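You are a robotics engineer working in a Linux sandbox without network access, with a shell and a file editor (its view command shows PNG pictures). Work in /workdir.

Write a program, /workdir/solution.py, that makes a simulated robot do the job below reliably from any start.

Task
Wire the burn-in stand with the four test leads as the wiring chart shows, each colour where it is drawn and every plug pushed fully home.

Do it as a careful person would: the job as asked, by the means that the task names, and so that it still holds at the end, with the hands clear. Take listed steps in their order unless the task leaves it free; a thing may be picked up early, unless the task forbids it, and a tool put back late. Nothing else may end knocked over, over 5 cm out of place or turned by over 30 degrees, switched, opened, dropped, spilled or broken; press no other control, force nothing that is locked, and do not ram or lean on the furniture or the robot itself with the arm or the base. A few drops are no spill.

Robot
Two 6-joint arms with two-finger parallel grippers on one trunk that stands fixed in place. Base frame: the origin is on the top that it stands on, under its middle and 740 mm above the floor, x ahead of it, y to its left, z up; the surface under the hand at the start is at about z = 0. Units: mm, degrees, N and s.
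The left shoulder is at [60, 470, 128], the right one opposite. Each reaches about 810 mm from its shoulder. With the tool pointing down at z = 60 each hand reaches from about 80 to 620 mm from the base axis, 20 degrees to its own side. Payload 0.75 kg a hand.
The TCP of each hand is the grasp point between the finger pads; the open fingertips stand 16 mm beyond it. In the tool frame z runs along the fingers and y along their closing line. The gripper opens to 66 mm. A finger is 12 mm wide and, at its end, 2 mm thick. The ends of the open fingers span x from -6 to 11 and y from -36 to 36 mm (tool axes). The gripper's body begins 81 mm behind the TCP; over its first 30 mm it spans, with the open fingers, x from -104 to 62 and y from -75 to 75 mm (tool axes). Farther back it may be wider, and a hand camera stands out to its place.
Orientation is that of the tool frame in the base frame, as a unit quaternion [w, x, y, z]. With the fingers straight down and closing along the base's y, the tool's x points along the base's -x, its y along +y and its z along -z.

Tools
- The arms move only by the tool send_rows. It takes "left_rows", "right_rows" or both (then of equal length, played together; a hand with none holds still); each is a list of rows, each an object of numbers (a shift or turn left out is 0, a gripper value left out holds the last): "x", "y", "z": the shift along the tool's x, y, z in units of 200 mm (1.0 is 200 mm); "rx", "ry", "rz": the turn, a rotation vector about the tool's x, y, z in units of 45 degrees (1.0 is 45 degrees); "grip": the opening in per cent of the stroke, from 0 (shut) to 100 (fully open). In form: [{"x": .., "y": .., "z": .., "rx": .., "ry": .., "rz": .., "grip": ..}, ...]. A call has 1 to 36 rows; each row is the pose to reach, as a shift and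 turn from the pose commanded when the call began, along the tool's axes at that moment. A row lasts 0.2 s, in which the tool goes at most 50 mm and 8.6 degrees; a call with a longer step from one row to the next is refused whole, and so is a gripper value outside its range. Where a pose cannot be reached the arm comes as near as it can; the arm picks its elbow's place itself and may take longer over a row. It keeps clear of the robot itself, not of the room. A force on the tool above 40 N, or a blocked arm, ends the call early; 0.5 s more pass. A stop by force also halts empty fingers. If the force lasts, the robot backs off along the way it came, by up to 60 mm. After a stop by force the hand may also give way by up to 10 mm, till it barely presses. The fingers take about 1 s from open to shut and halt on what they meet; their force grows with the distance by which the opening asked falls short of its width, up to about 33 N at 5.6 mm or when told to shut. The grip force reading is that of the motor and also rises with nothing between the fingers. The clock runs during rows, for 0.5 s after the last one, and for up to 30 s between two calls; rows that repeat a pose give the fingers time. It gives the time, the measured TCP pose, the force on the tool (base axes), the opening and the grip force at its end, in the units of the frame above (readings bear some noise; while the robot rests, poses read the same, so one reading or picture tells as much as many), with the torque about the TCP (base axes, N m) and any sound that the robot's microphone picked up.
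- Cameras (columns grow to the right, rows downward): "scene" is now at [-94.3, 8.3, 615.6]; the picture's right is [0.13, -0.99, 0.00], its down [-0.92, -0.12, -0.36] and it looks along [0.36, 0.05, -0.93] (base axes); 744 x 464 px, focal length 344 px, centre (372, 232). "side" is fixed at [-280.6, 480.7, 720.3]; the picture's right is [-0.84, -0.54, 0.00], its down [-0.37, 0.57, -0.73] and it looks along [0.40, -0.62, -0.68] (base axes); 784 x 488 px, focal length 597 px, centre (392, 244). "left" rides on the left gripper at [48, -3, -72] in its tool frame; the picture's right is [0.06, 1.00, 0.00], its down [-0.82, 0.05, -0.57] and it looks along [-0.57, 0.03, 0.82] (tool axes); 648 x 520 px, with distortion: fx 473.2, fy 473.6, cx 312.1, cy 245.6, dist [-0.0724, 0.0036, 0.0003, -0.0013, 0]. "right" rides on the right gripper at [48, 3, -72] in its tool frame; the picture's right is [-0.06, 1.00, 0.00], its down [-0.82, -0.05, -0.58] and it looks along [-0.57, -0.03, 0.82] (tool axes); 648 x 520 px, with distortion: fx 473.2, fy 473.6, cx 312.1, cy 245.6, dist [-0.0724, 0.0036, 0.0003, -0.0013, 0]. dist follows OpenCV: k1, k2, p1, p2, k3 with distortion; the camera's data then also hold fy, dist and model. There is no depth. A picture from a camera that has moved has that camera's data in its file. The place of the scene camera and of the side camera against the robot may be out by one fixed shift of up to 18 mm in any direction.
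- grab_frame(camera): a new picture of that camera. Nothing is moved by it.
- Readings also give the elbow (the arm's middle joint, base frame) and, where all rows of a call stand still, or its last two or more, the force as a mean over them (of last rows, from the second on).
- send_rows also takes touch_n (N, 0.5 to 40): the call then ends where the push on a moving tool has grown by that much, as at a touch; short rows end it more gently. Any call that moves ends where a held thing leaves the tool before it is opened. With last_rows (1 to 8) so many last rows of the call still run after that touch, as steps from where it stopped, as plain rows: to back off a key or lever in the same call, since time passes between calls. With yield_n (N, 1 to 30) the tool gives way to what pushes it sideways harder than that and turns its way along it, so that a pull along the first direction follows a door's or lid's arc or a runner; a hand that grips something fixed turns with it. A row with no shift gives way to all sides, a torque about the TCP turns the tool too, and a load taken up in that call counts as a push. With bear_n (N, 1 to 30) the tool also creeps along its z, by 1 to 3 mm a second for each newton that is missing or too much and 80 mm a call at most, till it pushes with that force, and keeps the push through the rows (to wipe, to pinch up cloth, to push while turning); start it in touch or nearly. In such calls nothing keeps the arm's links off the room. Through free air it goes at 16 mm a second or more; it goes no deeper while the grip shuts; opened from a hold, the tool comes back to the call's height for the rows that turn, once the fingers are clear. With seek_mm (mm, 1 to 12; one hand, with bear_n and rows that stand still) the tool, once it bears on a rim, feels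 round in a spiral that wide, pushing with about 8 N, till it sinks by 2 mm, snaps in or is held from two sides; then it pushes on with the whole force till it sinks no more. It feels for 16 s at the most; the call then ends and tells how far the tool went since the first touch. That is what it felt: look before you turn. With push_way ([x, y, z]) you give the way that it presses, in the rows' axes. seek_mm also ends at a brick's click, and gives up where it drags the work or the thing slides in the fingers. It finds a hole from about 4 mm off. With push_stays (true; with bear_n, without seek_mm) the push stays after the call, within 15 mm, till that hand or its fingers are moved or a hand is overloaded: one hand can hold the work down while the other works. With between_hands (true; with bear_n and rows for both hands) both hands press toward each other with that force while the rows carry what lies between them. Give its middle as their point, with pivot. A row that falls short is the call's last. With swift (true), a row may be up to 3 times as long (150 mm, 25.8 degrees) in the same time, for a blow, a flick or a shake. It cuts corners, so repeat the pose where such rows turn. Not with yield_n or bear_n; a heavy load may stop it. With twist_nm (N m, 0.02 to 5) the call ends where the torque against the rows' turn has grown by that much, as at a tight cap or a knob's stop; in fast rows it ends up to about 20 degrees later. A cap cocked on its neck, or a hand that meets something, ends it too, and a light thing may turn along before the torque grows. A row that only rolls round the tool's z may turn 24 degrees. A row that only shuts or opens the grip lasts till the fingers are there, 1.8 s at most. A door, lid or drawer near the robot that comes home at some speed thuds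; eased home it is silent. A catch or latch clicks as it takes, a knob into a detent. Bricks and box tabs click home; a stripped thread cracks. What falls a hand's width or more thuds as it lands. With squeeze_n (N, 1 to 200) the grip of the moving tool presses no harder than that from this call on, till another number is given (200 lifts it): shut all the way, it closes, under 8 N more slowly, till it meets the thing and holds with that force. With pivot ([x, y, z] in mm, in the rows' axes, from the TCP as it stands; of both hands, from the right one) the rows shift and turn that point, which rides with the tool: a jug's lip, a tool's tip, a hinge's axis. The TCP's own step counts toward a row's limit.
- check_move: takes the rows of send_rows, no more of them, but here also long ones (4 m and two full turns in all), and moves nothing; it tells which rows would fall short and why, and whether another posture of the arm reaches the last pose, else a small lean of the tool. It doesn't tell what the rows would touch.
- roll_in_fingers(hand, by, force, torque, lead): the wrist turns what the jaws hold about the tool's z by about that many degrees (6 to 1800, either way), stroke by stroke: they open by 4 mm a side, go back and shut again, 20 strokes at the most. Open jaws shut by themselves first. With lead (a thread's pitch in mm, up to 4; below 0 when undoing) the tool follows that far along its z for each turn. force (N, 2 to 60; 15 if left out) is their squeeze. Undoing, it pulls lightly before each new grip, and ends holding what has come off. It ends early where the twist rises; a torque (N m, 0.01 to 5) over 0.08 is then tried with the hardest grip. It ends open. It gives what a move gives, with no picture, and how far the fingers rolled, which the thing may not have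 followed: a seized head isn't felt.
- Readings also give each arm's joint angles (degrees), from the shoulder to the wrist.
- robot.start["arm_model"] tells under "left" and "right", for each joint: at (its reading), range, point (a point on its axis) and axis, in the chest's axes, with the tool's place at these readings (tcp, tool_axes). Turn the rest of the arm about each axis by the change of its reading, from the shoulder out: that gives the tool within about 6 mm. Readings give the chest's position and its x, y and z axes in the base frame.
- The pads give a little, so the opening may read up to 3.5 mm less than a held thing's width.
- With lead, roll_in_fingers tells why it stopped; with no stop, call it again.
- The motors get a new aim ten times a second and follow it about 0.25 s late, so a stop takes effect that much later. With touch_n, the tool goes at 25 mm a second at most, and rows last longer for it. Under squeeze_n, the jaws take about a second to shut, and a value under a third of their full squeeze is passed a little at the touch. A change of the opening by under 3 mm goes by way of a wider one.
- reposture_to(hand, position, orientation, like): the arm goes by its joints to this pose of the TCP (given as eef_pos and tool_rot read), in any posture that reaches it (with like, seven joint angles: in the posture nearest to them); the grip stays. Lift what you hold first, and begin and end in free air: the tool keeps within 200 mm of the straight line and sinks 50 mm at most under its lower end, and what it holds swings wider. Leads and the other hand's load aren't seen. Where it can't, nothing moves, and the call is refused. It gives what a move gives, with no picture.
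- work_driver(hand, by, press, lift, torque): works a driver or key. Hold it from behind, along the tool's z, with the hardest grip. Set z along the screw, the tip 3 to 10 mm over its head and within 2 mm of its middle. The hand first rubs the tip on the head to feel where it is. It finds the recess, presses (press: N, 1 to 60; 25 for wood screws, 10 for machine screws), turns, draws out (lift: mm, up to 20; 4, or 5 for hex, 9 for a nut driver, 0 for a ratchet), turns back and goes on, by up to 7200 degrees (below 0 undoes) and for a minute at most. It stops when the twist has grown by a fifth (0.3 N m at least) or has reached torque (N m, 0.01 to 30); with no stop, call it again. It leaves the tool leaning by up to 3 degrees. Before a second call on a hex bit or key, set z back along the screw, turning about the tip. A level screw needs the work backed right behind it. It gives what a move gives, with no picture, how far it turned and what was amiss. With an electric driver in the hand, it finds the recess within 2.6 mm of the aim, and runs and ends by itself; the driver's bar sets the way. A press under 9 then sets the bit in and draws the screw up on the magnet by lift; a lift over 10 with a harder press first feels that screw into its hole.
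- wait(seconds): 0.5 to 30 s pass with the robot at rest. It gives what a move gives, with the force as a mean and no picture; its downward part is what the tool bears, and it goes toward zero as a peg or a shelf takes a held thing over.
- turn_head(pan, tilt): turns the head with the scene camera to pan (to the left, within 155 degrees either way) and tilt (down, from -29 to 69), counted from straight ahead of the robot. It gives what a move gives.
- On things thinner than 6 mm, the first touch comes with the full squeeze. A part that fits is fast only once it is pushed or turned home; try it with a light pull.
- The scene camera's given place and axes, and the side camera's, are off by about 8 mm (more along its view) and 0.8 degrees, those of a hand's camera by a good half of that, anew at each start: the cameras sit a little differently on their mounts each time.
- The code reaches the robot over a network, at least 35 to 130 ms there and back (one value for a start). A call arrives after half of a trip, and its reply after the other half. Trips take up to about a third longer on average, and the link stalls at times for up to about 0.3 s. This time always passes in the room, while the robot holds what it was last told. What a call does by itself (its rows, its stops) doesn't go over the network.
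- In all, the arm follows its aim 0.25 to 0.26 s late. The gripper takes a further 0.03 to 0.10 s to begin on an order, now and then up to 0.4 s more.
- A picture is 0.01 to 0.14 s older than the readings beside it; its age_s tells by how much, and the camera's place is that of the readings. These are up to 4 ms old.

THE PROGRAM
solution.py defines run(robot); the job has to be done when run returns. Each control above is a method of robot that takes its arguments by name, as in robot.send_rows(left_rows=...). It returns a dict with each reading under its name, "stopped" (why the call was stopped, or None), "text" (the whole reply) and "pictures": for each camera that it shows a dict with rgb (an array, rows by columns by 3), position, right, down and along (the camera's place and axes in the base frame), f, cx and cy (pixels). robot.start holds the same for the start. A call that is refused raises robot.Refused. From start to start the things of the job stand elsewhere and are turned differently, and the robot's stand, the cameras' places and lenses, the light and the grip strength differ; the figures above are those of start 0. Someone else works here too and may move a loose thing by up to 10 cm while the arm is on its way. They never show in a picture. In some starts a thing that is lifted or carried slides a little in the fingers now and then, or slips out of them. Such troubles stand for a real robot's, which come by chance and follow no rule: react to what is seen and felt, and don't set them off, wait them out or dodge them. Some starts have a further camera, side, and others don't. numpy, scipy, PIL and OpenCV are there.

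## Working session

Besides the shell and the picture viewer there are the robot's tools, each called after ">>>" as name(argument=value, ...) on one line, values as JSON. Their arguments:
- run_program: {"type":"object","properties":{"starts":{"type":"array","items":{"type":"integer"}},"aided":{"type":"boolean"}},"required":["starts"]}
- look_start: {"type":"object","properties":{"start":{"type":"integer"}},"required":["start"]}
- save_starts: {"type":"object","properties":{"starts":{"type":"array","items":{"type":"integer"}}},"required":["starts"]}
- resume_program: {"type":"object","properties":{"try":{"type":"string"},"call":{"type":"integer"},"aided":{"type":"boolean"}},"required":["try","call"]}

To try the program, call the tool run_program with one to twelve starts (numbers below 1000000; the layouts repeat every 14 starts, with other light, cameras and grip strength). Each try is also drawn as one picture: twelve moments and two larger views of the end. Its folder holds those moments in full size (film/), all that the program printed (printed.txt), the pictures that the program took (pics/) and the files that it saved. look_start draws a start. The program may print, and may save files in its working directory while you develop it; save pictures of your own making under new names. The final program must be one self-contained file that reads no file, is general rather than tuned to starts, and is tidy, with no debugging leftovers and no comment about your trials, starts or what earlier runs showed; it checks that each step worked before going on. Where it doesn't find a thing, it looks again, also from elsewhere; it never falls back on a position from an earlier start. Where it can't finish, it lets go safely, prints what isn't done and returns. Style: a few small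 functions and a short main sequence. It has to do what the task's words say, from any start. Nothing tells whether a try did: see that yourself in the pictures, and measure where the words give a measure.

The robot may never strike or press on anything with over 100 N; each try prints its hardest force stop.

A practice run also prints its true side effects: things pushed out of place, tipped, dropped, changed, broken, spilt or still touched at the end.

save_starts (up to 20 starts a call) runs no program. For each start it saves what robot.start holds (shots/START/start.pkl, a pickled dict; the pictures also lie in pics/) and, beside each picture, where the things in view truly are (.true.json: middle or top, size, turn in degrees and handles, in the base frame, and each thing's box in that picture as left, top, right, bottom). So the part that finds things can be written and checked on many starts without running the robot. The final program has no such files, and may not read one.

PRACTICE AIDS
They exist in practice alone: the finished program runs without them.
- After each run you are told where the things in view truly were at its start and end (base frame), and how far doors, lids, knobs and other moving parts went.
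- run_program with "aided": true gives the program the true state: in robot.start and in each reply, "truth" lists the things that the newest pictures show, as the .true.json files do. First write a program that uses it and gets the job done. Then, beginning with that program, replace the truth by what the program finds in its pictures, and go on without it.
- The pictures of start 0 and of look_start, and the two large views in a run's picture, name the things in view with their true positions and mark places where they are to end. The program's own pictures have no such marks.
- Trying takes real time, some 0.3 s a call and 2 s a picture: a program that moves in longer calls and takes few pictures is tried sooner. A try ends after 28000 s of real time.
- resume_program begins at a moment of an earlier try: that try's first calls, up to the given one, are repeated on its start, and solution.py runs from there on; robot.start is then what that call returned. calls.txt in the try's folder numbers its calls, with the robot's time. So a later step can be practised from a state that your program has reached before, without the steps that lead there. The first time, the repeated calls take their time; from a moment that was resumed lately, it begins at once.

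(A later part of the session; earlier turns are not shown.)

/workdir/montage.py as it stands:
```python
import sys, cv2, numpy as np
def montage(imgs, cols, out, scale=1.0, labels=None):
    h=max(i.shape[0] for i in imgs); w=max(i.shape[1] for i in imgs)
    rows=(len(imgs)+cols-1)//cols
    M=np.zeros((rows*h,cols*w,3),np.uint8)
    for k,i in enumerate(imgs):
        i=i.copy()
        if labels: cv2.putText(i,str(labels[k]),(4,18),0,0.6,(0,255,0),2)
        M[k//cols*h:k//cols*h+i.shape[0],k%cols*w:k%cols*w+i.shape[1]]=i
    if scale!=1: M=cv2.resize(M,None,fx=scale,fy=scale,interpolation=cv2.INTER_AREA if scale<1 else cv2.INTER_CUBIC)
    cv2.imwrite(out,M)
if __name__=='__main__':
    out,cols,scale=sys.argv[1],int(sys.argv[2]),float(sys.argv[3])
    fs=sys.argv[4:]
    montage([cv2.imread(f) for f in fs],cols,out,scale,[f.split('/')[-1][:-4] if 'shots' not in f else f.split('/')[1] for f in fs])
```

View /workdir/v/a.png

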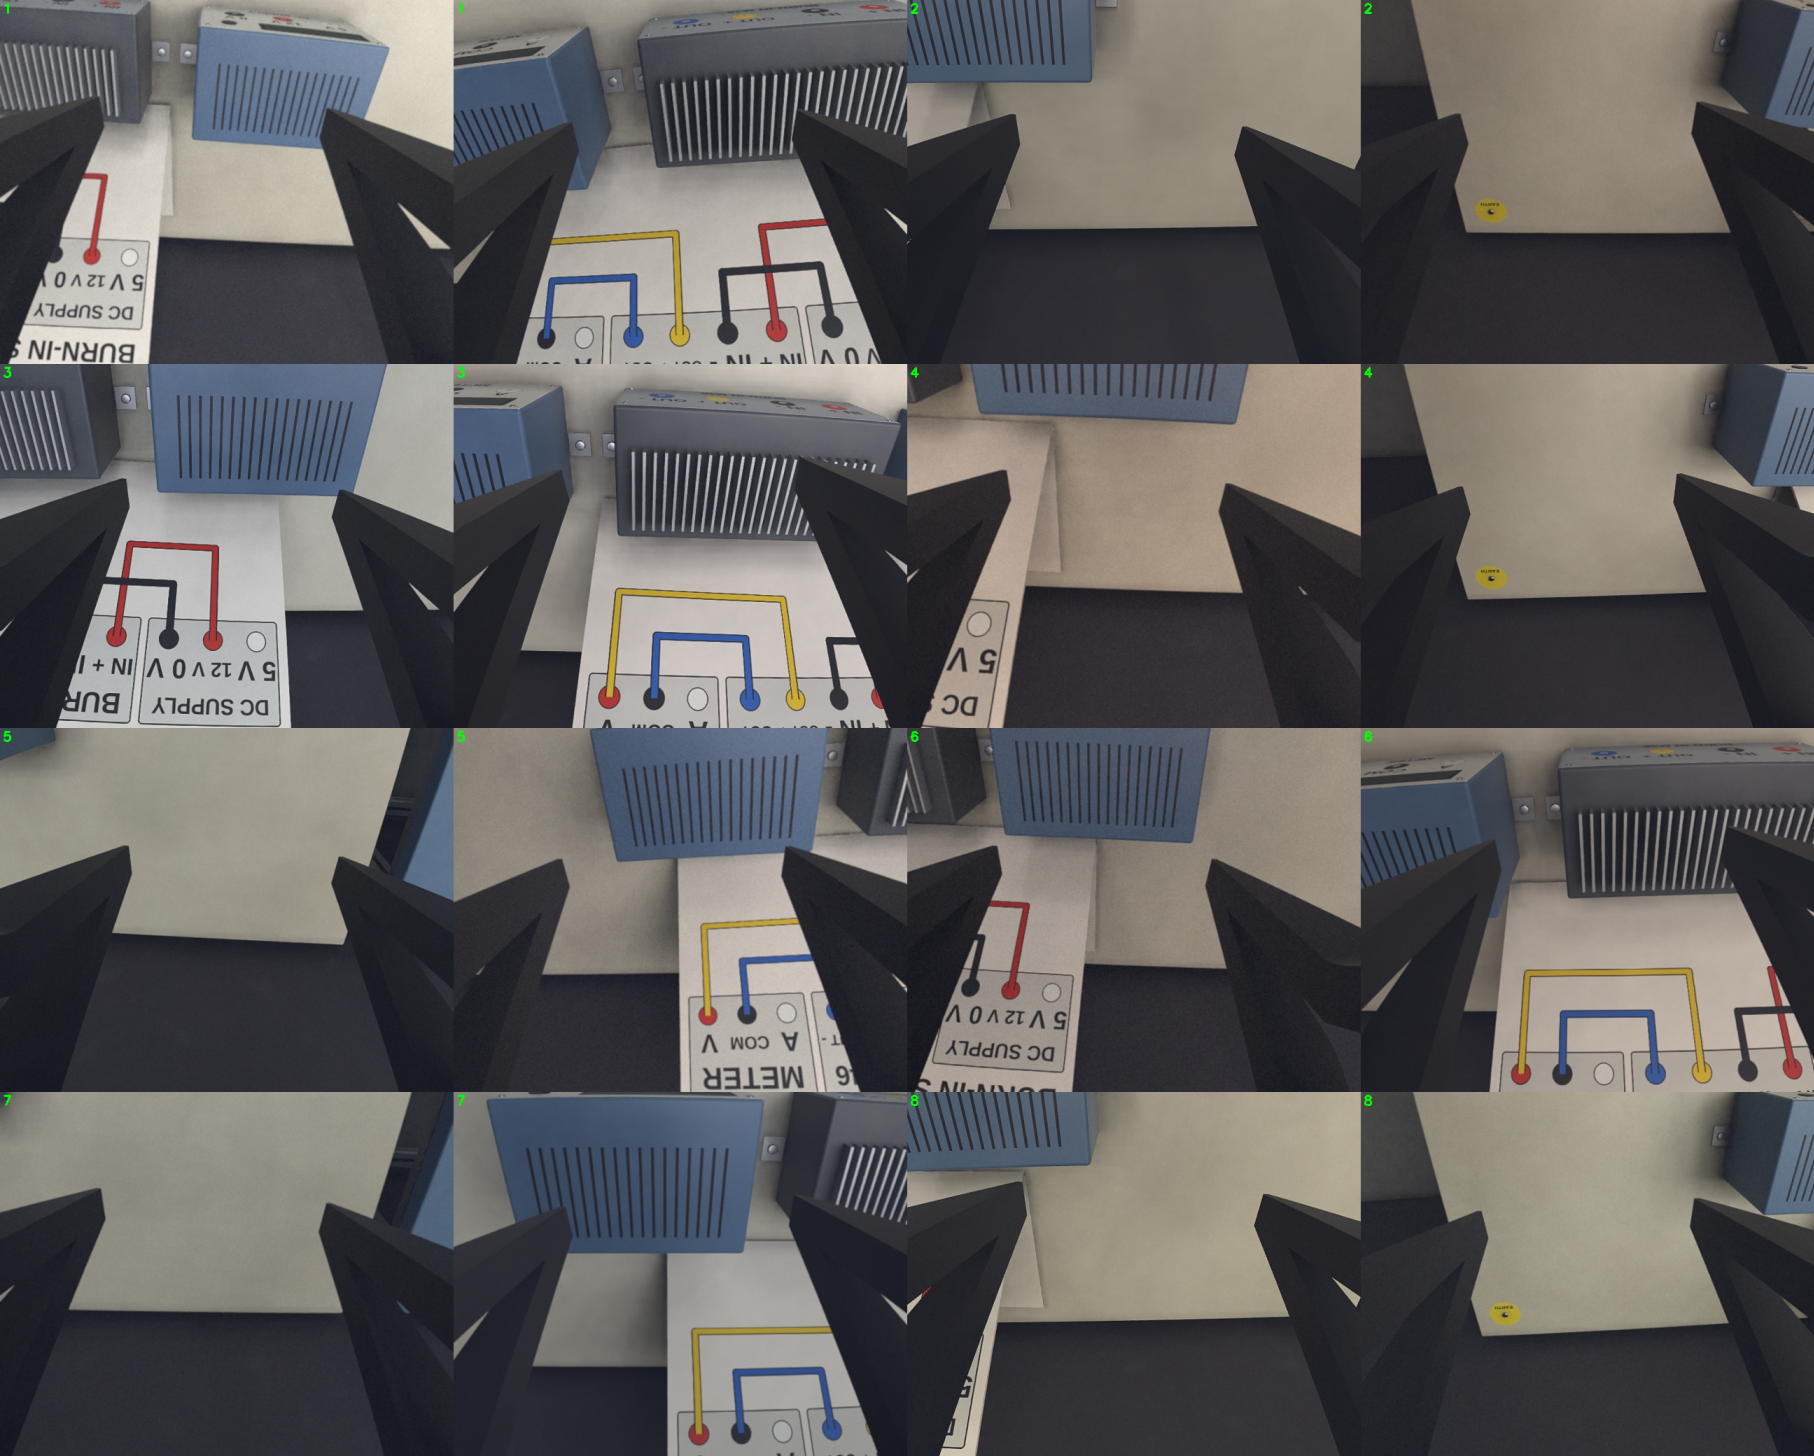

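```bash
cd /workdir; cat > lib0.py <<'EOF'
import pickle, time
import numpy as np
from scipy.spatial.transform import Rotation as Rot

LOG=[]
def rec(tag, r):
    LOG.append((tag, r))
    return r
def save():
    pickle.dump(LOG, open('log.pkl','wb'))

def pose(r, hand):
    w,x,y,z = r[hand+'_tool_rot']
    return np.array(r[hand+'_eef_pos'],float), Rot.from_quat([x,y,z,w]).as_matrix()

DOWN=np.diag([-1.,1,-1])
def tool_R(yaw=0,pitch=0,roll=0):
    return Rot.from_euler('z',yaw,degrees=True).as_matrix()@Rot.from_euler('x',roll,degrees=True).as_matrix()@Rot.from_euler('y',-pitch,degrees=True).as_matrix()@DOWN

def rows_for(R0, dp, dR, grip=None, step=35., turn=7., hold=1):
    sh=R0.T@dp; rv=Rot.from_matrix(R0.T@dR@R0).as_rotvec(degrees=True)
    n=int(max(1,np.ceil(np.linalg.norm(sh)/step),np.ceil(np.linalg.norm(rv)/turn)))
    rows=[]
    for k in list(range(1,n+1))+[n]*hold:
        s=k/n
        row=dict(zip(('x','y','z','rx','ry','rz'),map(float,np.r_[sh*s/200,rv*s/45])))
        if grip is not None: row['grip']=grip
        rows.append(row)
    return rows

class Bot:
    def __init__(s,robot):
        s.robot=robot; s.r=robot.start; rec('start',s.r)
    def go(s,hand,p,R,grip=None,step=35.,**kw):
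        p0,R0=pose(s.r,hand)
        rows=rows_for(R0,np.array(p,float)-p0,R@R0.T,grip,step)
        s.r=rec('go',s.robot.send_rows(**{hand+'_rows':rows},**kw))
        p1,R1=pose(s.r,hand)
        print('go',hand,np.round(p),'err',np.round(p1-p,1),np.round(Rot.from_matrix(R1@R.T).as_rotvec(degrees=True),1),'F',s.r[hand+'_contact_force'],s.r['stopped'],'t',s.r['clock'],list(s.r['pictures']))
        return s.r
    def shift(s,hand,d,grip=None,step=35.,**kw):
        p0,R0=pose(s.r,hand)
        rows=rows_for(R0,np.array(d,float),np.eye(3),grip,step)
        s.r=rec('shift',s.robot.send_rows(**{hand+'_rows':rows},**kw))
        p1,R1=pose(s.r,hand)
        print('shift',hand,np.round(d,1),'moved',np.round(p1-p0,1),np.round(Rot.from_matrix(R1@R0.T).as_rotvec(degrees=True),1),'F',s.r[hand+'_contact_force'],s.r['stopped'],'t',s.r['clock'])
        return s.r
    def pic(s,cam):
        r=rec('pic '+cam,s.robot.grab_frame(camera=cam))
        return r
EOF
cat lib0.py > solution.py; cat >> solution.py <<'EOF'
def run(robot):
    b=Bot(robot)
    b.go('left',[200,150,200],tool_R())
    print(b.r['text'])
    b.go('left',[200,150,200],tool_R())
    r=b.pic('left'); print(r.keys(), r['text'])
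    b.go('left',[200,120,90],tool_R(0,20))
    b.go('left',[200,120,90],tool_R(0,20))
    b.pic('left')
    b.pic('side')
    b.go('left',[230,120,50],tool_R(0,20))
    b.pic('left')
    b.go('left',[230,120,50],tool_R(0,0))
    b.pic('left')
    b.pic('side')
    for d in ([0,1,0],)*5+([0,-1,0],)*6+([0,0,1],)*6+([0,0,-1],)*6+([1,0,0],)*5+([-1,0,0],)*5:
        b.shift('left',d)
    b.go('left',[116,147,60],tool_R(0,0))
    b.pic('left')
    b.go('left',[116,147,25],tool_R(0,0),grip=50)
    b.pic('left')
    b.go('left',[200,0,80],tool_R(0,10))
    b.pic('left')
    b.go('left',[200,-90,70],tool_R(0,20))
    b.pic('left')
    b.go('right',[200,-320,80],tool_R(0,20))
    b.pic('right')
    b.pic('scene')
    save()
EOF
```

```text
(no output)
```

>>> run_program(starts=[0], aided=true)

```text
start 0: the program ran to its end; ended at 51 s after 56 calls; force stops 0; side effects: none; picture: runs/002_start0/film.png
truly, at the start (base frame, mm): black test lead middle [-8.0, 187.0, 3.0]; black plug middle [118.0, 217.0, 7.0], turned -92.0 degrees; black plug middle [116.0, 147.0, 7.0], turned -92.0 degrees; red test lead middle [109.0, -100.0, 3.0]; red plug middle [190.0, 2.0, 7.0], turned -54.0 degrees; red plug middle [232.0, -55.0, 7.0], turned -54.0 degrees; blue test lead middle [70.0, -202.0, 3.0]; blue plug middle [188.0, -141.0, 7.0], turned -77.0 degrees; blue plug middle [196.0, -208.0, 7.0], turned -81.0 degrees; yellow test lead middle [99.0, -275.0, 4.0]; yellow plug middle [223.0, -260.0, 7.0], turned -98.0 degrees; yellow plug middle [221.0, -328.0, 7.0], turned -102.0 degrees; wiring chart middle [531.0, -139.0, 133.0], turned -93.0 degrees
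truly, at the end (base frame, mm): black test lead middle [-8.0, 187.0, 3.0]; black plug middle [118.0, 217.0, 7.0], turned -92.0 degrees; black plug middle [116.0, 147.0, 7.0], turned -92.0 degrees; red test lead middle [109.0, -100.0, 3.0]; red plug middle [190.0, 2.0, 7.0], turned -54.0 degrees; red plug middle [232.0, -55.0, 7.0], turned -54.0 degrees; blue test lead middle [70.0, -202.0, 3.0]; blue plug middle [188.0, -141.0, 7.0], turned -77.0 degrees; blue plug middle [196.0, -208.0, 7.0], turned -81.0 degrees; yellow test lead middle [99.0, -275.0, 4.0]; yellow plug middle [223.0, -260.0, 7.0], turned -98.0 degrees; yellow plug middle [221.0, -328.0, 7.0], turned -102.0 degrees; wiring chart middle [531.0, -139.0, 133.0], turned -93.0 degrees
 left [ 0 -1  0] moved [ 0.5 -1.2  1. ] [-0.2  0.   0. ] F [-0.5, 3.0, -0.9] None t 19.9
shift left [0 0 1] moved [-0.2  0.2  0.1] [ 0.1 -0.   0.1] F [-1.4, 1.5, 0.3] None t 20.9
shift left [0 0 1] moved [-0.1  0.4  0.2] [0.2 0.1 0. ] F [-0.6, 1.8, -0.8] None t 21.9
shift left [0 0 1] moved [-0.4  0.2  0.2] [ 0.1  0.  -0. ] F [-0.8, 1.8, -0.5] None t 22.9
shift left [0 0 1] moved [-0.3  0.   0.4] [0.1 0.1 0. ] F [-2.0, 2.8, -0.3] None t 23.9
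shift left [0 0 1] moved [ 0.  -0.3  0.7] [0. 0. 0.] F [-0.3, 2.0, -0.8] None t 24.9
shift left [0 0 1] moved [-0.4 -0.8  0.4] [0. 0. 0.] F [0.0, 1.3, -1.0] None t 25.9
shift left [ 0  0 -1] moved [ 0.  -0.1  0.2] [0. 0. 0.] F [-0.1, 1.0, -1.2] None t 26.9
shift left [ 0  0 -1] moved [ 0.1 -0.2  0.1] [0. 0. 0.] F [-0.6, 1.0, -0.5] None t 28.0
shift left [ 0  0 -1] moved [-0.1 -0.2  0.1] [-0.2 -0.1 -0. ] F [0.3, -0.3, 0.6] None t 29.0
shift left [ 0  0 -1] moved [ 0.2 -0.4  0. ] [-0.1  0.   0. ] F [-0.2, 0.2, 1.1] None t 30.0
shift left [ 0  0 -1] moved [ 0.5 -1.1 -0.2] [-0.2 -0.2 -0. ] F [0.4, -1.0, 1.7] None t 31.0
shift left [ 0  0 -1] moved [-0.1  0.1 -0.2] [0. 0. 0.] F [0.9, -1.3, 0.4] None t 32.0
shift left [1 0 0] moved [ 0.1  0.1 -0.1] [0. 0. 0.] F [-0.6, 0.7, 1.6] None t 33.0
shift left [1 0 0] moved [ 1.2  0.1 -0.3] [0. 0. 0.] F [-0.6, -0.1, 1.6] None t 34.0
shift left [1 0 0] moved [ 0.   0.1 -0.2] [0. 0. 0.] F [-0.6, 0.3, 1.4] None t 35.0
shift left [1 0 0] moved [ 1.2  0.6 -0.4] [-0.   0.  -0.1] F [0.1, 1.2, 0.3] None t 36.0
shift left [1 0 0] moved [ 0.8  0.6 -0.7] [0.  0.1 0. ] F [-0.6, 2.0, 0.6] None t 37.0
shift left [-1  0  0] moved [ 0.   0.  -0.3] [0. 0. 0.] F [-1.9, 2.1, 1.2] None t 38.0
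shift left [-1  0  0] moved [ 0.1 -0.2  0. ] [0. 0. 0.] F [-1.5, 2.6, -0.4] None t 39.0
shift left [-1  0  0] moved [ 0.  -0.1  0. ] [ 0.  -0.   0.1] F [-0.4, 1.5, -0.5] None t 40.0
shift left [-1  0  0] moved [-1.  -0.6  0. ] [0. 0. 0.] F [-0.9, 1.4, -0.3] None t 41.0
shift left [-1  0  0] moved [-0.8 -0.4  0. ] [0. 0. 0.] F [0.7, 0.1, 0.3] None t 42.0
go left [116 147  60] err [ 0.1  0.4 -4. ] [ 1.   0.1 -0.2] F [0.5, -3.7, -0.5] None t 43.6 []
go left [116 147  25] err [ 0.5 -2.6  7. ] [-1.4 -0.3  0.3] F [-0.5, 0.6, 0.3] None t 44.7 []
go left [200   0  80] err [-1.7  4.3 -3.8] [0.4 0.6 0.3] F [-1.2, 4.3, 0.1] None t 46.6 []
go left [200 -90  70] err [ 0.3 -0.2  1.3] [ 0.4 -0.3 -0.2] F [0.2, 6.2, -0.8] None t 48.1 []
go right [ 200 -320   80] err [ 2.2 -0.4  2.1] [-0.1  0.1  0.1] F [0.7, 0.9, 0.2] None t 50.4 []
```

```bash
cd /workdir; ls runs/002_start0 runs/002_start0/pics; head -c 5000 runs/002_start0/printed.txt; head -5 runs/002_start0/calls.txt
```

```text
runs/002_start0:
calls.txt
film
film.png
log.pkl
pics
printed.txt
solution.py

runs/002_start0/pics:
000_left.json
000_left.png
000_right.json
000_right.png
000_scene.json
000_scene.png
000_side.json
000_side.png
003_left.json
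003_left.png
007_left.json
007_left.png
008_side.json
008_side.png
010_left.json
010_left.png
012_left.json
012_left.png
013_side.json
013_side.png
054_left.json
054_left.png
056_left.json
056_left.png
059_left.json
059_left.png
061_left.json
061_left.png
063_right.json
063_right.png
064_scene.json
064_scene.png
go left [200 150 200] err [ 0.2 -0.5 -2.7] [ 0.5  0.2 -0.1] F [2.4, -4.0, 0.0] None t 1.8 []
clock: 1.8
left_eef_pos: [200.2, 149.5, 197.3]
left_tool_rot: [-0.002, 0.001, 1.0, 0.004]
left_contact_force: [2.4, -4.0, 0.0]
left_torque: [0.11, 0.01, 0.0]
left_gripper_width: 65.9
left_grip_force: 0.0
left_joint angles: [66.4, -1.2, 0.0, 97.4, 0.0, 84.3, 66.2]
left_elbow: [81.1, 420.8, 429.0]
right_eef_pos: [318.5, -311.3, 277.7]
right_tool_rot: [-0.004, -0.001, 1.0, -0.003]
right_contact_force: [0.8, 0.6, 1.7]
right_torque: [-0.11, 0.04, -0.02]
right_gripper_width: 65.9
right_grip_force: 0.0
right_joint angles: [31.6, -9.6, 0.0, 91.2, -0.1, 99.0, 31.4]
right_elbow: [67.0, -465.0, 434.1]
left joints allow a turn about the tool's z of: [240.0, -100.0]
chest position: [-0.0, -0.0, 127.9]
chest axes: [[1.0, 0.0, 0.0], [0.0, 1.0, 0.0], [0.0, 0.0, 1.0]]
head pan, tilt: [7.2, 68.8]
go left [200 150 200] err [-0.3 -0.1 -0.8] [0.1 0.  0.3] F [2.1, -2.2, 0.7] None t 2.9 []
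dict_keys(['stopped', 'text', 'taken', 'truth', 'pictures']) taken
go left [200 120  90] err [ 1.5 -3.9  5.9] [-1.3 -0.3 -0.1] F [0.0, 0.2, 1.0] None t 4.6 []
go left [200 120  90] err [ 0.1 -0.3  1.4] [-0.6 -0.4  0. ] F [-0.1, 0.8, 0.8] None t 5.6 []
go left [230 120  50] err [-1.7  5.5 -1.3] [ 0.5 -0.  -0.1] F [-0.5, 0.8, 1.7] None t 7.2 []
go left [230 120  50] err [-0.8  0.1 -1.3] [0.5 0.1 0. ] F [-1.9, 3.1, 0.0] None t 8.7 []
shift left [0 1 0] moved [ 0.1 -0.2  0.1] [-0.   0.  -0.1] F [0.0, 1.0, 0.0] None t 9.9
shift left [0 1 0] moved [0. 0. 0.] [0. 0. 0.] F [-1.2, 1.5, 0.8] None t 10.9
shift left [0 1 0] moved [-0.1  0.3 -0.2] [0.1 0.1 0. ] F [1.0, -1.7, -0.1] None t 11.9
shift left [0 1 0] moved [-0.1  0.1 -0.1] [0. 0. 0.] F [0.6, -2.0, 0.7] None t 12.9
shift left [0 1 0] moved [-0.3  2.4 -1.5] [ 0.3  0.1 -0. ] F [1.0, -2.4, 0.1] None t 13.9
shift left [ 0 -1  0] moved [0.  0.1 0. ] [0. 0. 0.] F [-0.4, -1.3, -0.4] None t 14.9
shift left [ 0 -1  0] moved [0.  0.  0.1] [0. 0. 0.] F [-0.2, -0.9, -1.1] None t 15.9
shift left [ 0 -1  0] moved [0.1 0.  0.1] [0. 0. 0.] F [-1.4, 2.0, -1.1] None t 16.9
shift left [ 0 -1  0] moved [ 0.6 -1.   1.1] [-0.1  0.   0. ] F [-1.3, 1.3, 0.3] None t 17.9
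shift left [ 0 -1  0] moved [ 0.4 -1.   1.1] [-0.1 -0.1 -0. ] F [-0.5, 3.3, -0.8] None t 18.9
shift left [ 0 -1  0] moved [ 0.5 -1.2  1. ] [-0.2  0.   0. ] F [-0.5, 3.0, -0.9] None t 19.9
shift left [0 0 1] moved [-0.2  0.2  0.1] [ 0.1 -0.   0.1] F [-1.4, 1.5, 0.3] None t 20.9
shift left [0 0 1] moved [-0.1  0.4  0.2] [0.2 0.1 0. ] F [-0.6, 1.8, -0.8] None t 21.9
shift left [0 0 1] moved [-0.4  0.2  0.2] [ 0.1  0.  -0. ] F [-0.8, 1.8, -0.5] None t 22.9
shift left [0 0 1] moved [-0.3  0.   0.4] [0.1 0.1 0. ] F [-2.0, 2.8, -0.3] None t 23.9
shift left [0 0 1] moved [ 0.  -0.3  0.7] [0. 0. 0.] F [-0.3, 2.0, -0.8] None t 24.9
shift left [0 0 1] moved [-0.4 -0.8  0.4] [0. 0. 0.] F [0.0, 1.3, -1.0] None t 25.9
shift left [ 0  0 -1] moved [ 0.  -0.1  0.2] [0. 0. 0.] F [-0.1, 1.0, -1.2] None t 26.9
shift left [ 0  0 -1] moved [ 0.1 -0.2  0.1] [0. 0. 0.] F [-0.6, 1.0, -0.5] None t 28.0
shift left [ 0  0 -1] moved [-0.1 -0.2  0.1] [-0.2 -0.1 -0. ] F [0.3, -0.3, 0.6] None t 29.0
shift left [ 0  0 -1] moved [ 0.2 -0.4  0. ] [-0.1  0.   0. ] F [-0.2, 0.2, 1.1] None t 30.0
shift left [ 0  0 -1] moved [ 0.5 -1.1 -0.2] [-0.2 -0.2 -0. ] F [0.4, -1.0, 1.7] None t 31.0
shift left [ 0  0 -1] moved [-0.1  0.1 -0.2] [0. 0. 0.] F [0.9, -1.3, 0.4] None t 32.0
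shift left [1 0 0] moved [ 0.1  0.1 -0.1] [0. 0. 0.] F [-0.6, 0.7, 1.6] None t 33.0
shift left [1 0 0] moved [ 1.2  0.1 -0.3] [0. 0. 0.] F [-0.6, -0.1, 1.6] None t 34.0
shift left [1 0 0] moved [ 0.   0.1 -0.2] [0. 0. 0.] F [-0.6, 0.3, 1.4] None t 35.0
shift left [1 0 0] moved [ 1.2  0.6 -0.4] [-0.   0.  -0.1] F [0.1, 1.2, 0.3] None t 36.0
shift left [1 0 0] moved [ 0.8  0.6 -0.7] [0.  0.1 0. ] F [-0.6, 2.0, 0.6] None t 37.0
shift left [-1  0  0] moved [ 0.   0.  -0.3] [0. 0. 0.] F [-1.9, 2.1, 1.2] None t 38.0
shift left [-1  0  0] moved [ 0.1 -0.2  0. ] [0. 0. 0.] F [-1.5, 2.6, -0.4] None t 39.0
shift left [-1  0  0] moved [ 0.  -0.1  0. ] [ 0.  -0.   0.1] F [-0.4, 1.5, -0.5] None t 40.0
shift left [-1  0  0] moved [-1.  -0.6  0. ] [0. 0. 0.] F [-0.9, 1.4, -0.3] None t 41.0
shift left [-1  0  0] moved [-0.8 -0.4  0. ] [0. 0. 0.] F [0.7, 0.1, 0.3] None t 42.0
go left [116 147  60] err [ 0.1  0.4 -4. ] [ 1.   0.1 -0.2] F [0.5, -3.7, -0.5] None t 43.6 []
go left [116 147  25] err [ 0.5 -2.6  7. ] [-1.4 -0.3  0.3] F [-0.5, 0.6, 0.3] None t 44.7 []
go left [200   0  80] err [-1.7  4.3 -3.8] [0.4 0.6 0.3] F [-1.2, 4.3, 0.1] None t 46.6 []
go left [200 -90  70] err [ 0.3 -0.2  1.3] [ 0.4 -0.3 -0.2] F [0.2, 6.2, -0.8] None t 48.1 []
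go right [ 200 -320   80] err [ 2.2 -0.4  2.1] [-0.1  0.1  0.1] F [0.7, 0.9, 0.2] None t 50.4 []
1 1.8 s send_rows
2 2.9 s send_rows
3 3.0 s grab_frame
4 4.6 s send_rows
5 5.6 s send_rows
```

View /workdir/runs/002_start0/film.png

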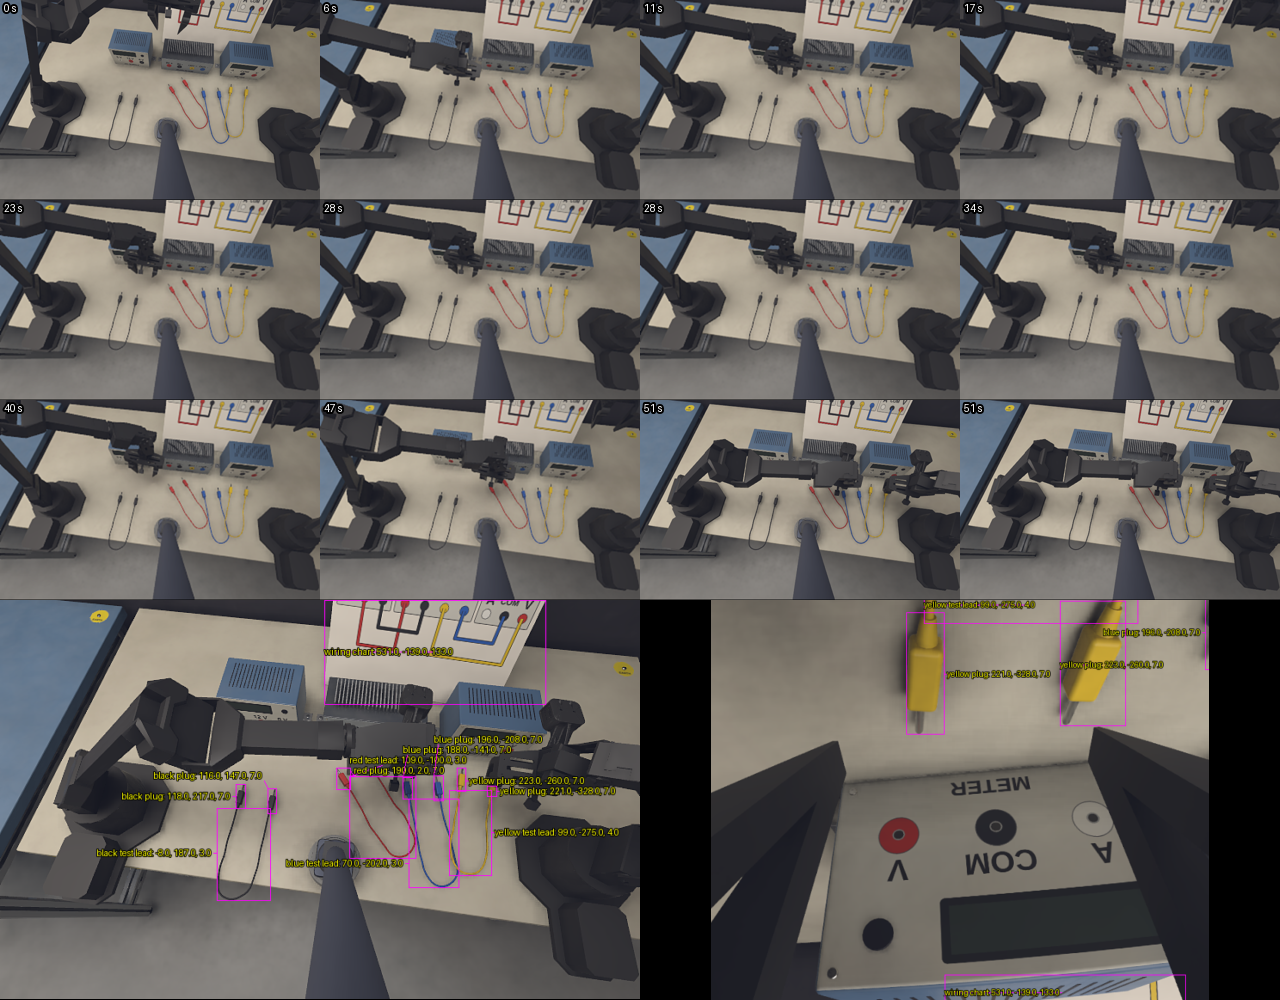

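```bash
cd /workdir; cat > show.py <<'EOF'
import sys,cv2,glob,os
from montage import montage
out,cols,scale,run=sys.argv[1],int(sys.argv[2]),float(sys.argv[3]),sys.argv[4]
fs=[glob.glob(f'runs/{run}*/pics/{int(n):03d}_*.png')[0] for n in sys.argv[5:]]
ims=[cv2.imread(f) for f in fs]
ims=[i[::-1,::-1] if ('left' in f or 'right' in f) else i for i,f in zip(ims,fs)]
montage(ims,cols,out,scale,[os.path.basename(f)[:-4] for f in fs])
EOF
python3 show.py v/a.png 3 1 002 3 7 10 12 54 56 59 61 63; python3 show.py v/b.png 2 1 002 8 13
```

```text
(no output)
```

View /workdir/v/a.png

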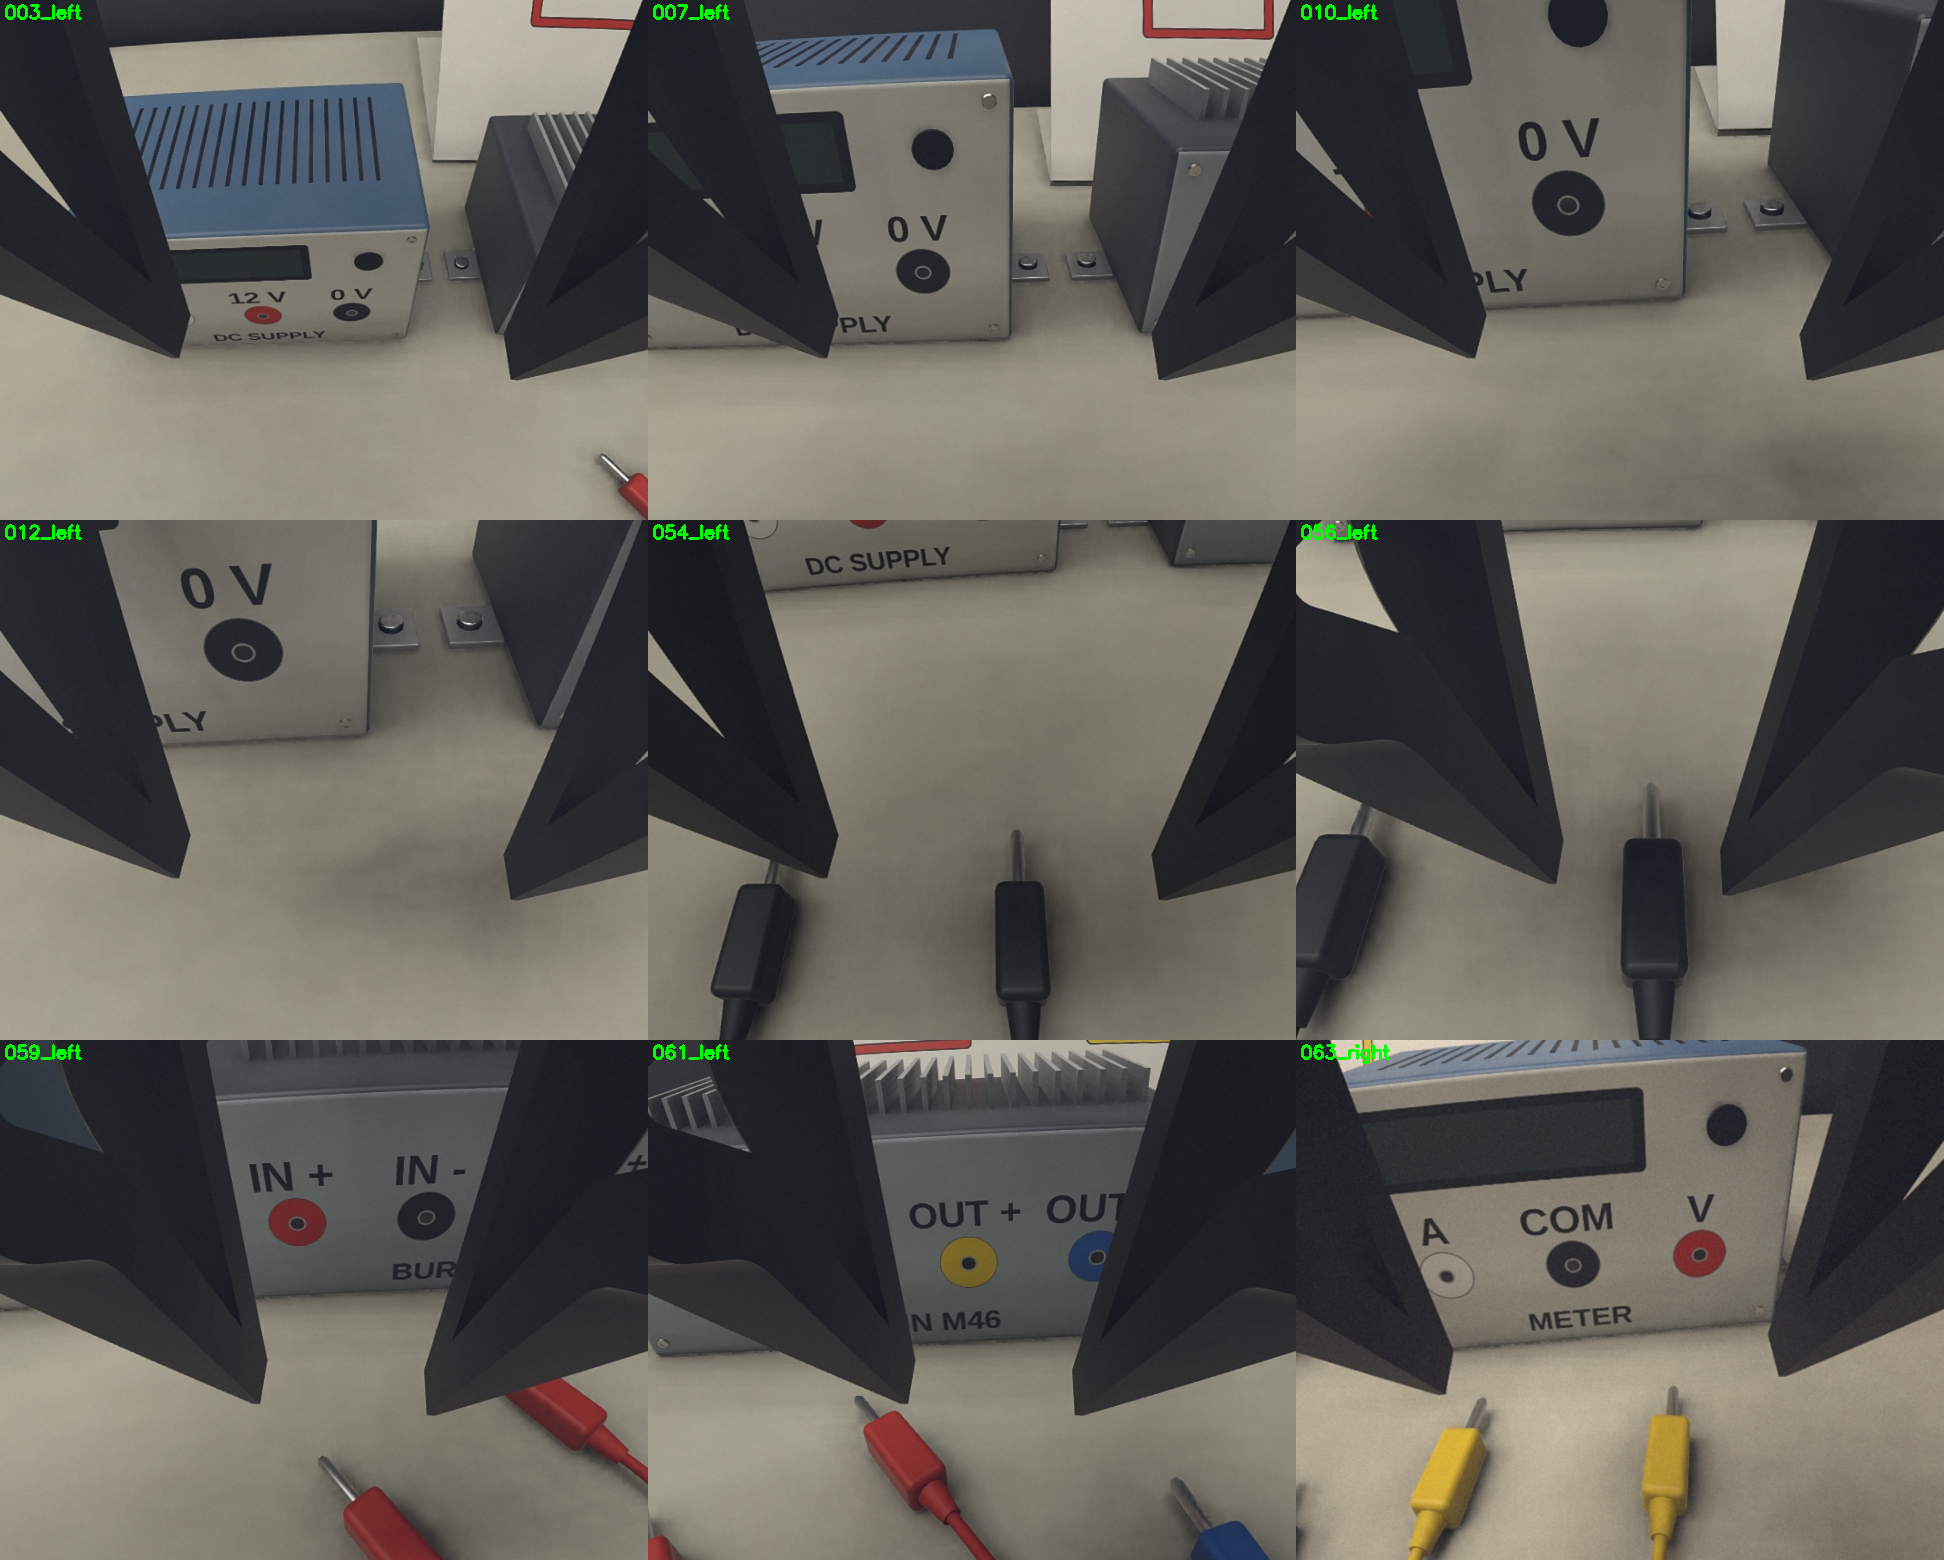

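View /workdir/v/b.png

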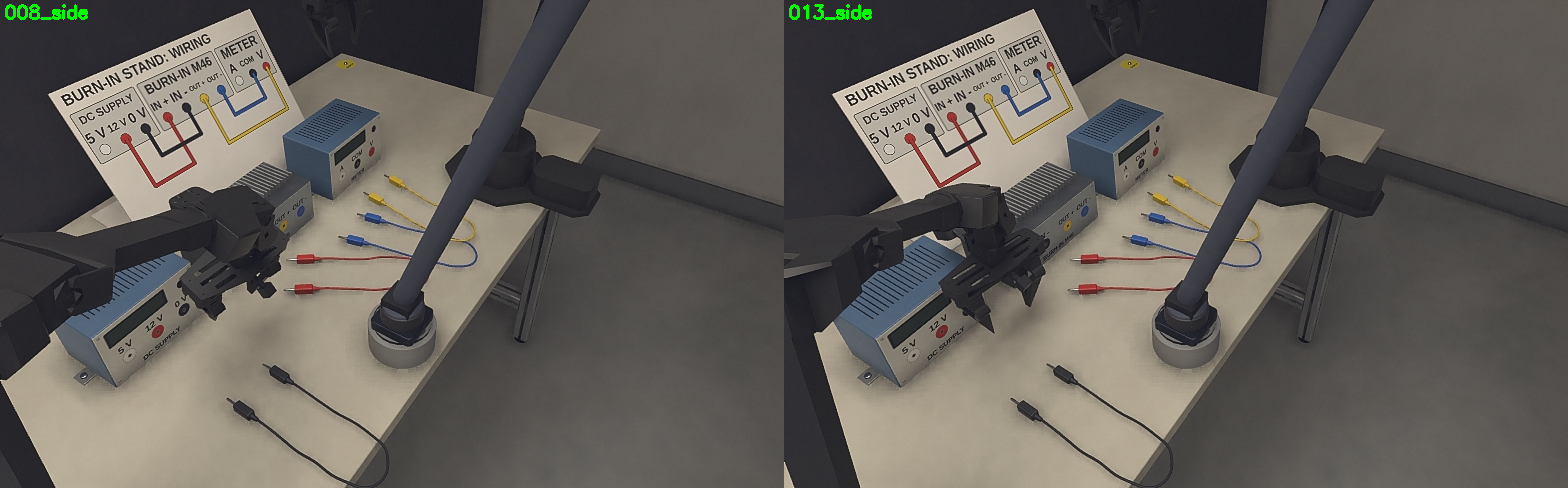

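```bash
cd /workdir; cat > geo.py <<'EOF'
import numpy as np, cv2, json, glob, pickle
from scipy.spatial.transform import Rotation as Rot
def loadpic(path):
    j=json.load(open(path[:-4]+'.json')); j={k:(np.array(v) if isinstance(v,list) else v) for k,v in j.items()}
    j['rgb']=cv2.imread(path)[:,:,::-1].copy(); return j
def P(run,n): return loadpic(glob.glob(f'/workdir/runs/{run}*/pics/{n:03d}_*.png')[0])
def KD(p): return np.array([[p['f'],0,p['cx']],[0,p.get('fy',p['f']),p['cy']],[0,0,1.]]), np.array(p.get('dist',np.zeros(5)),float)
def axes(p):
    R=np.c_[p['right'],p['down'],p['along']]; u,s,vt=np.linalg.svd(R); return u@vt
def proj(p,X,R=None,C=None):
    R=axes(p) if R is None else R; C=p['position'] if C is None else C
    K,D=KD(p); Xc=(np.atleast_2d(X)-C)@R
    return cv2.projectPoints(Xc.astype(float),np.zeros(3),np.zeros(3),K,D)[0][:,0]
def rays(p,uv,R=None):
    R=axes(p) if R is None else R
    K,D=KD(p); n=cv2.undistortPoints(np.array(uv,float).reshape(-1,1,2),K,D)[:,0]
    d=np.c_[n,np.ones(len(n))]@R.T; return d/np.linalg.norm(d,axis=1)[:,None]
def tri(obs):
    A=np.zeros((3,3));b=np.zeros(3)
    for C,d in obs:
        M=np.eye(3)-np.outer(d,d);A+=M;b+=M@C
    X=np.linalg.solve(A,b)
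    return X,[np.round((np.eye(3)-np.outer(d,d))@(C-X),1) for C,d in obs]
def onz(p,uv,z):
    d=rays(p,uv); return p['position']+d*((z-p['position'][2])/d[:,2])[:,None]
EOF
python3 -c "
from geo import *
np.set_printoptions(precision=1,suppress=True)
def up(u,v): return [647-u%648,519-v%520]
obs=[(3,up(351,312)),(7,up(923,271)),(10,up(1568,204)),(12,up(243,652))]
print(tri([(P('002',n)['position'],rays(P('002',n),uv)[0]) for n,uv in obs]))
obs=[(3,up(368,261)),(7,up(932,149))]
print(tri([(P('002',n)['position'],rays(P('002',n),uv)[0]) for n,uv in obs]))
obs=[(3,up(428,228)),(7,up(1011,79))]
print(tri([(P('002',n)['position'],rays(P('002',n),uv)[0]) for n,uv in obs]))
obs=[(3,up(406,339)),(7,up(1008,338)),(10,up(1682,296)),(12,up(366,732)),(54,up(1056,570))]
print(tri([(P('002',n)['position'],rays(P('002',n),uv)[0]) for n,uv in obs]))
print(onz(P('002',54),[up(1016,829)],6.5),onz(P('002',54),[up(1019,882),up(1022,992),up(996,940),up(1047,940)],13))
print(onz(P('002',56),[up(1650,783)],6.5),onz(P('002',56),[up(1652,839),up(1654,970),up(1622,900),up(1685,900)],13))
print(onz(P('002',63),[up(1673,1387)],6.5),onz(P('002',63),[up(1668,1416),up(1664,1490)],13))
print(onz(P('002',61),[up(857,1397)],6.5),onz(P('002',61),[up(879,1418),up(926,1485)],13))
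for n,uv in [(59,up(297,1223)),(59,up(426,1217)),(61,up(968,1263)),(61,up(1097,1257)),(63,up(1446,1276)),(63,up(1573,1265)),(63,up(1700,1254)),(3,up(262,315)),(3,up(351,312))]:
    print(n,onz(P('002',n),[uv],30))
L=pickle.load(open('runs/002_start0/log.pkl','rb'))
print([r for t,r in L if t=='pic left'][2]['truth'])
"

```

```text
(array([291.2, 148.5,  32.9]), [array([ 0.9, -1.4,  0.5]), array([-1. , -0.8, -1.7]), array([ 0.2, -0.1,  0.3]), array([-0. ,  2.3,  0.8])])
(array([291.9, 141.3,  83.2]), [array([ 0.3, -1.3,  0.3]), array([-0.3,  1.3, -0.3])])
(array([294.5, 115.1, 107.4]), [array([ 0. , -0.9,  0.2]), array([-0. ,  0.9, -0.2])])
(array([293. , 113.6,  -1.1]), [array([ 0.9, -2.5,  0.8]), array([-2.3, -3.1, -2.4]), array([-0.8, -3. , -0.7]), array([0.3, 0.3, 0.2]), array([1.9, 8.3, 2. ])])
[[141.2 140.    6.5]] [[121.3 139.2  13. ]
 [ 93.6 138.1  13. ]
 [105.5 144.6  13. ]
 [106.1 132.1  13. ]]
[[141.1 140.6   6.5]] [[121.  139.7  13. ]
 [ 92.8 138.2  13. ]
 [106.3 145.2  13. ]
 [107.3 132.4  13. ]]
[[ 262.9 -337.9    6.5]] [[ 242.5 -333.4   13. ]
 [ 214.2 -328.9   13. ]]
[[245.  -45.2   6.5]] [[230.2 -57.1  13. ]
 [207.2 -75.1  13. ]]
59 [[296.5  25.6  30. ]]
59 [[303.9 -26.2  30. ]]
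61 [[299.9 -79.5  30. ]]
61 [[ 309.3 -133.    30. ]]
63 [[ 314.  -244.3   30. ]]
63 [[ 318.5 -299.7   30. ]]
63 [[ 323.7 -357.3   30. ]]
3 [[288.7 199.3  30. ]]
3 [[294.  147.1  30. ]]
[{'name': 'black test lead', 'centre': [-8.0, 187.0, 3.0], 'corners': [[91.0, 218.0, 7.0], [-83.0, 214.0, 1.0], [-80.0, 164.0, 1.0], [89.0, 148.0, 7.0]], 'top_z': 7.0}, {'name': 'black plug', 'centre': [118.0, 217.0, 7.0], 'size': [13.0, 13.0, 58.0], 'yaw': -92.0, 'tilt': 90, 'foot_top_z': [0.0, 13.0]}, {'name': 'black plug', 'centre': [116.0, 147.0, 7.0], 'size': [13.0, 13.0, 58.0], 'yaw': -92.0, 'tilt': 90, 'foot_top_z': [0.0, 13.0]}, {'name': 'red test lead', 'centre': [109.0, -100.0, 3.0], 'corners': [[210.0, -71.0, 7.0], [168.0, -14.0, 7.0], [32.0, -124.0, 2.0], [63.0, -161.0, 2.0]], 'top_z': 7.0}, {'name': 'red plug', 'centre': [190.0, 2.0, 7.0], 'size': [13.0, 13.0, 58.0], 'yaw': -54.0, 'tilt': 90, 'foot_top_z': [0.0, 13.0]}, {'name': 'red plug', 'centre': [232.0, -55.0, 7.0], 'size': [13.0, 13.0, 58.0], 'yaw': -54.0, 'tilt': 90, 'foot_top_z': [0.0, 13.0]}, {'name': 'blue test lead', 'centre': [70.0, -202.0, 3.0], 'corners': [[170.0, -212.0, 7.0], [162.0, -147.0, 7.0], [-12.0, -200.0, 2.0], [4.0, -242.0, 2.0]], 'top_z': 7.0}, {'name': 'blue plug', 'centre': [188.0, -141.0, 7.0], 'size': [13.0, 13.0, 58.0], 'yaw': -77.0, 'tilt': 90, 'foot_top_z': [0.0, 13.0]}, {'name': 'blue plug', 'centre': [196.0, -208.0, 7.0], 'size': [13.0, 13.0, 58.0], 'yaw': -81.0, 'tilt': 90, 'foot_top_z': [0.0, 13.0]}, {'name': 'yellow test lead', 'centre': [99.0, -275.0, 4.0], 'corners': [[197.0, -256.0, 7.0], [25.0, -245.0, 6.0], [23.0, -287.0, 3.0], [195.0, -322.0, 7.0]], 'top_z': 7.0}, {'name': 'yellow plug', 'centre': [223.0, -260.0, 7.0], 'size': [13.0, 13.0, 58.0], 'yaw': -98.0, 'tilt': 90, 'foot_top_z':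 [0.0, 13.0]}, {'name': 'yellow plug', 'centre': [221.0, -328.0, 7.0], 'size': [13.0, 13.0, 58.0], 'yaw': -102.0, 'tilt': 90, 'foot_top_z': [0.0, 13.0]}, {'name': 'wiring chart', 'centre': [531.0, -139.0, 133.0], 'size': [420.0, 193.0, 265.0], 'yaw': -93.0, 'tilt': 0, 'foot_top_z': [0.0, 265.0]}]
```

```bash
cd /workdir; cat lib0.py > solution.py; cat >> solution.py <<'EOF'
def run(robot):
    b=Bot(robot)
    b.go('left',[200,150,200],tool_R())
    b.go('left',[105,139,40],tool_R(-2,0),grip=50)
    b.go('left',[105,139,40],tool_R(-2,0),grip=50)
    b.pic('left')
    b.shift('left',[0,0,-35],touch_n=4,step=5)
    print(b.r['text'])
    b.pic('left')
    b.shift('left',[0,0,3])
    b.shift('left',[0,0,0],grip=0)
    print(b.r['text'])
    r=b.pic('left'); print(r['truth'][1:3])
    b.shift('left',[0,0,40])
    r=b.pic('left'); print(r['truth'][1:3])
    b.go('left',[220,148,44],tool_R(-2,0))
    r=b.pic('left'); print(r['truth'][1:3])
    b.go('left',[245,148,44],tool_R(-2,0))
    r=b.pic('left'); print(r['truth'][1:3])
    b.pic('side')
    save()
EOF
```

```text
(no output)
```

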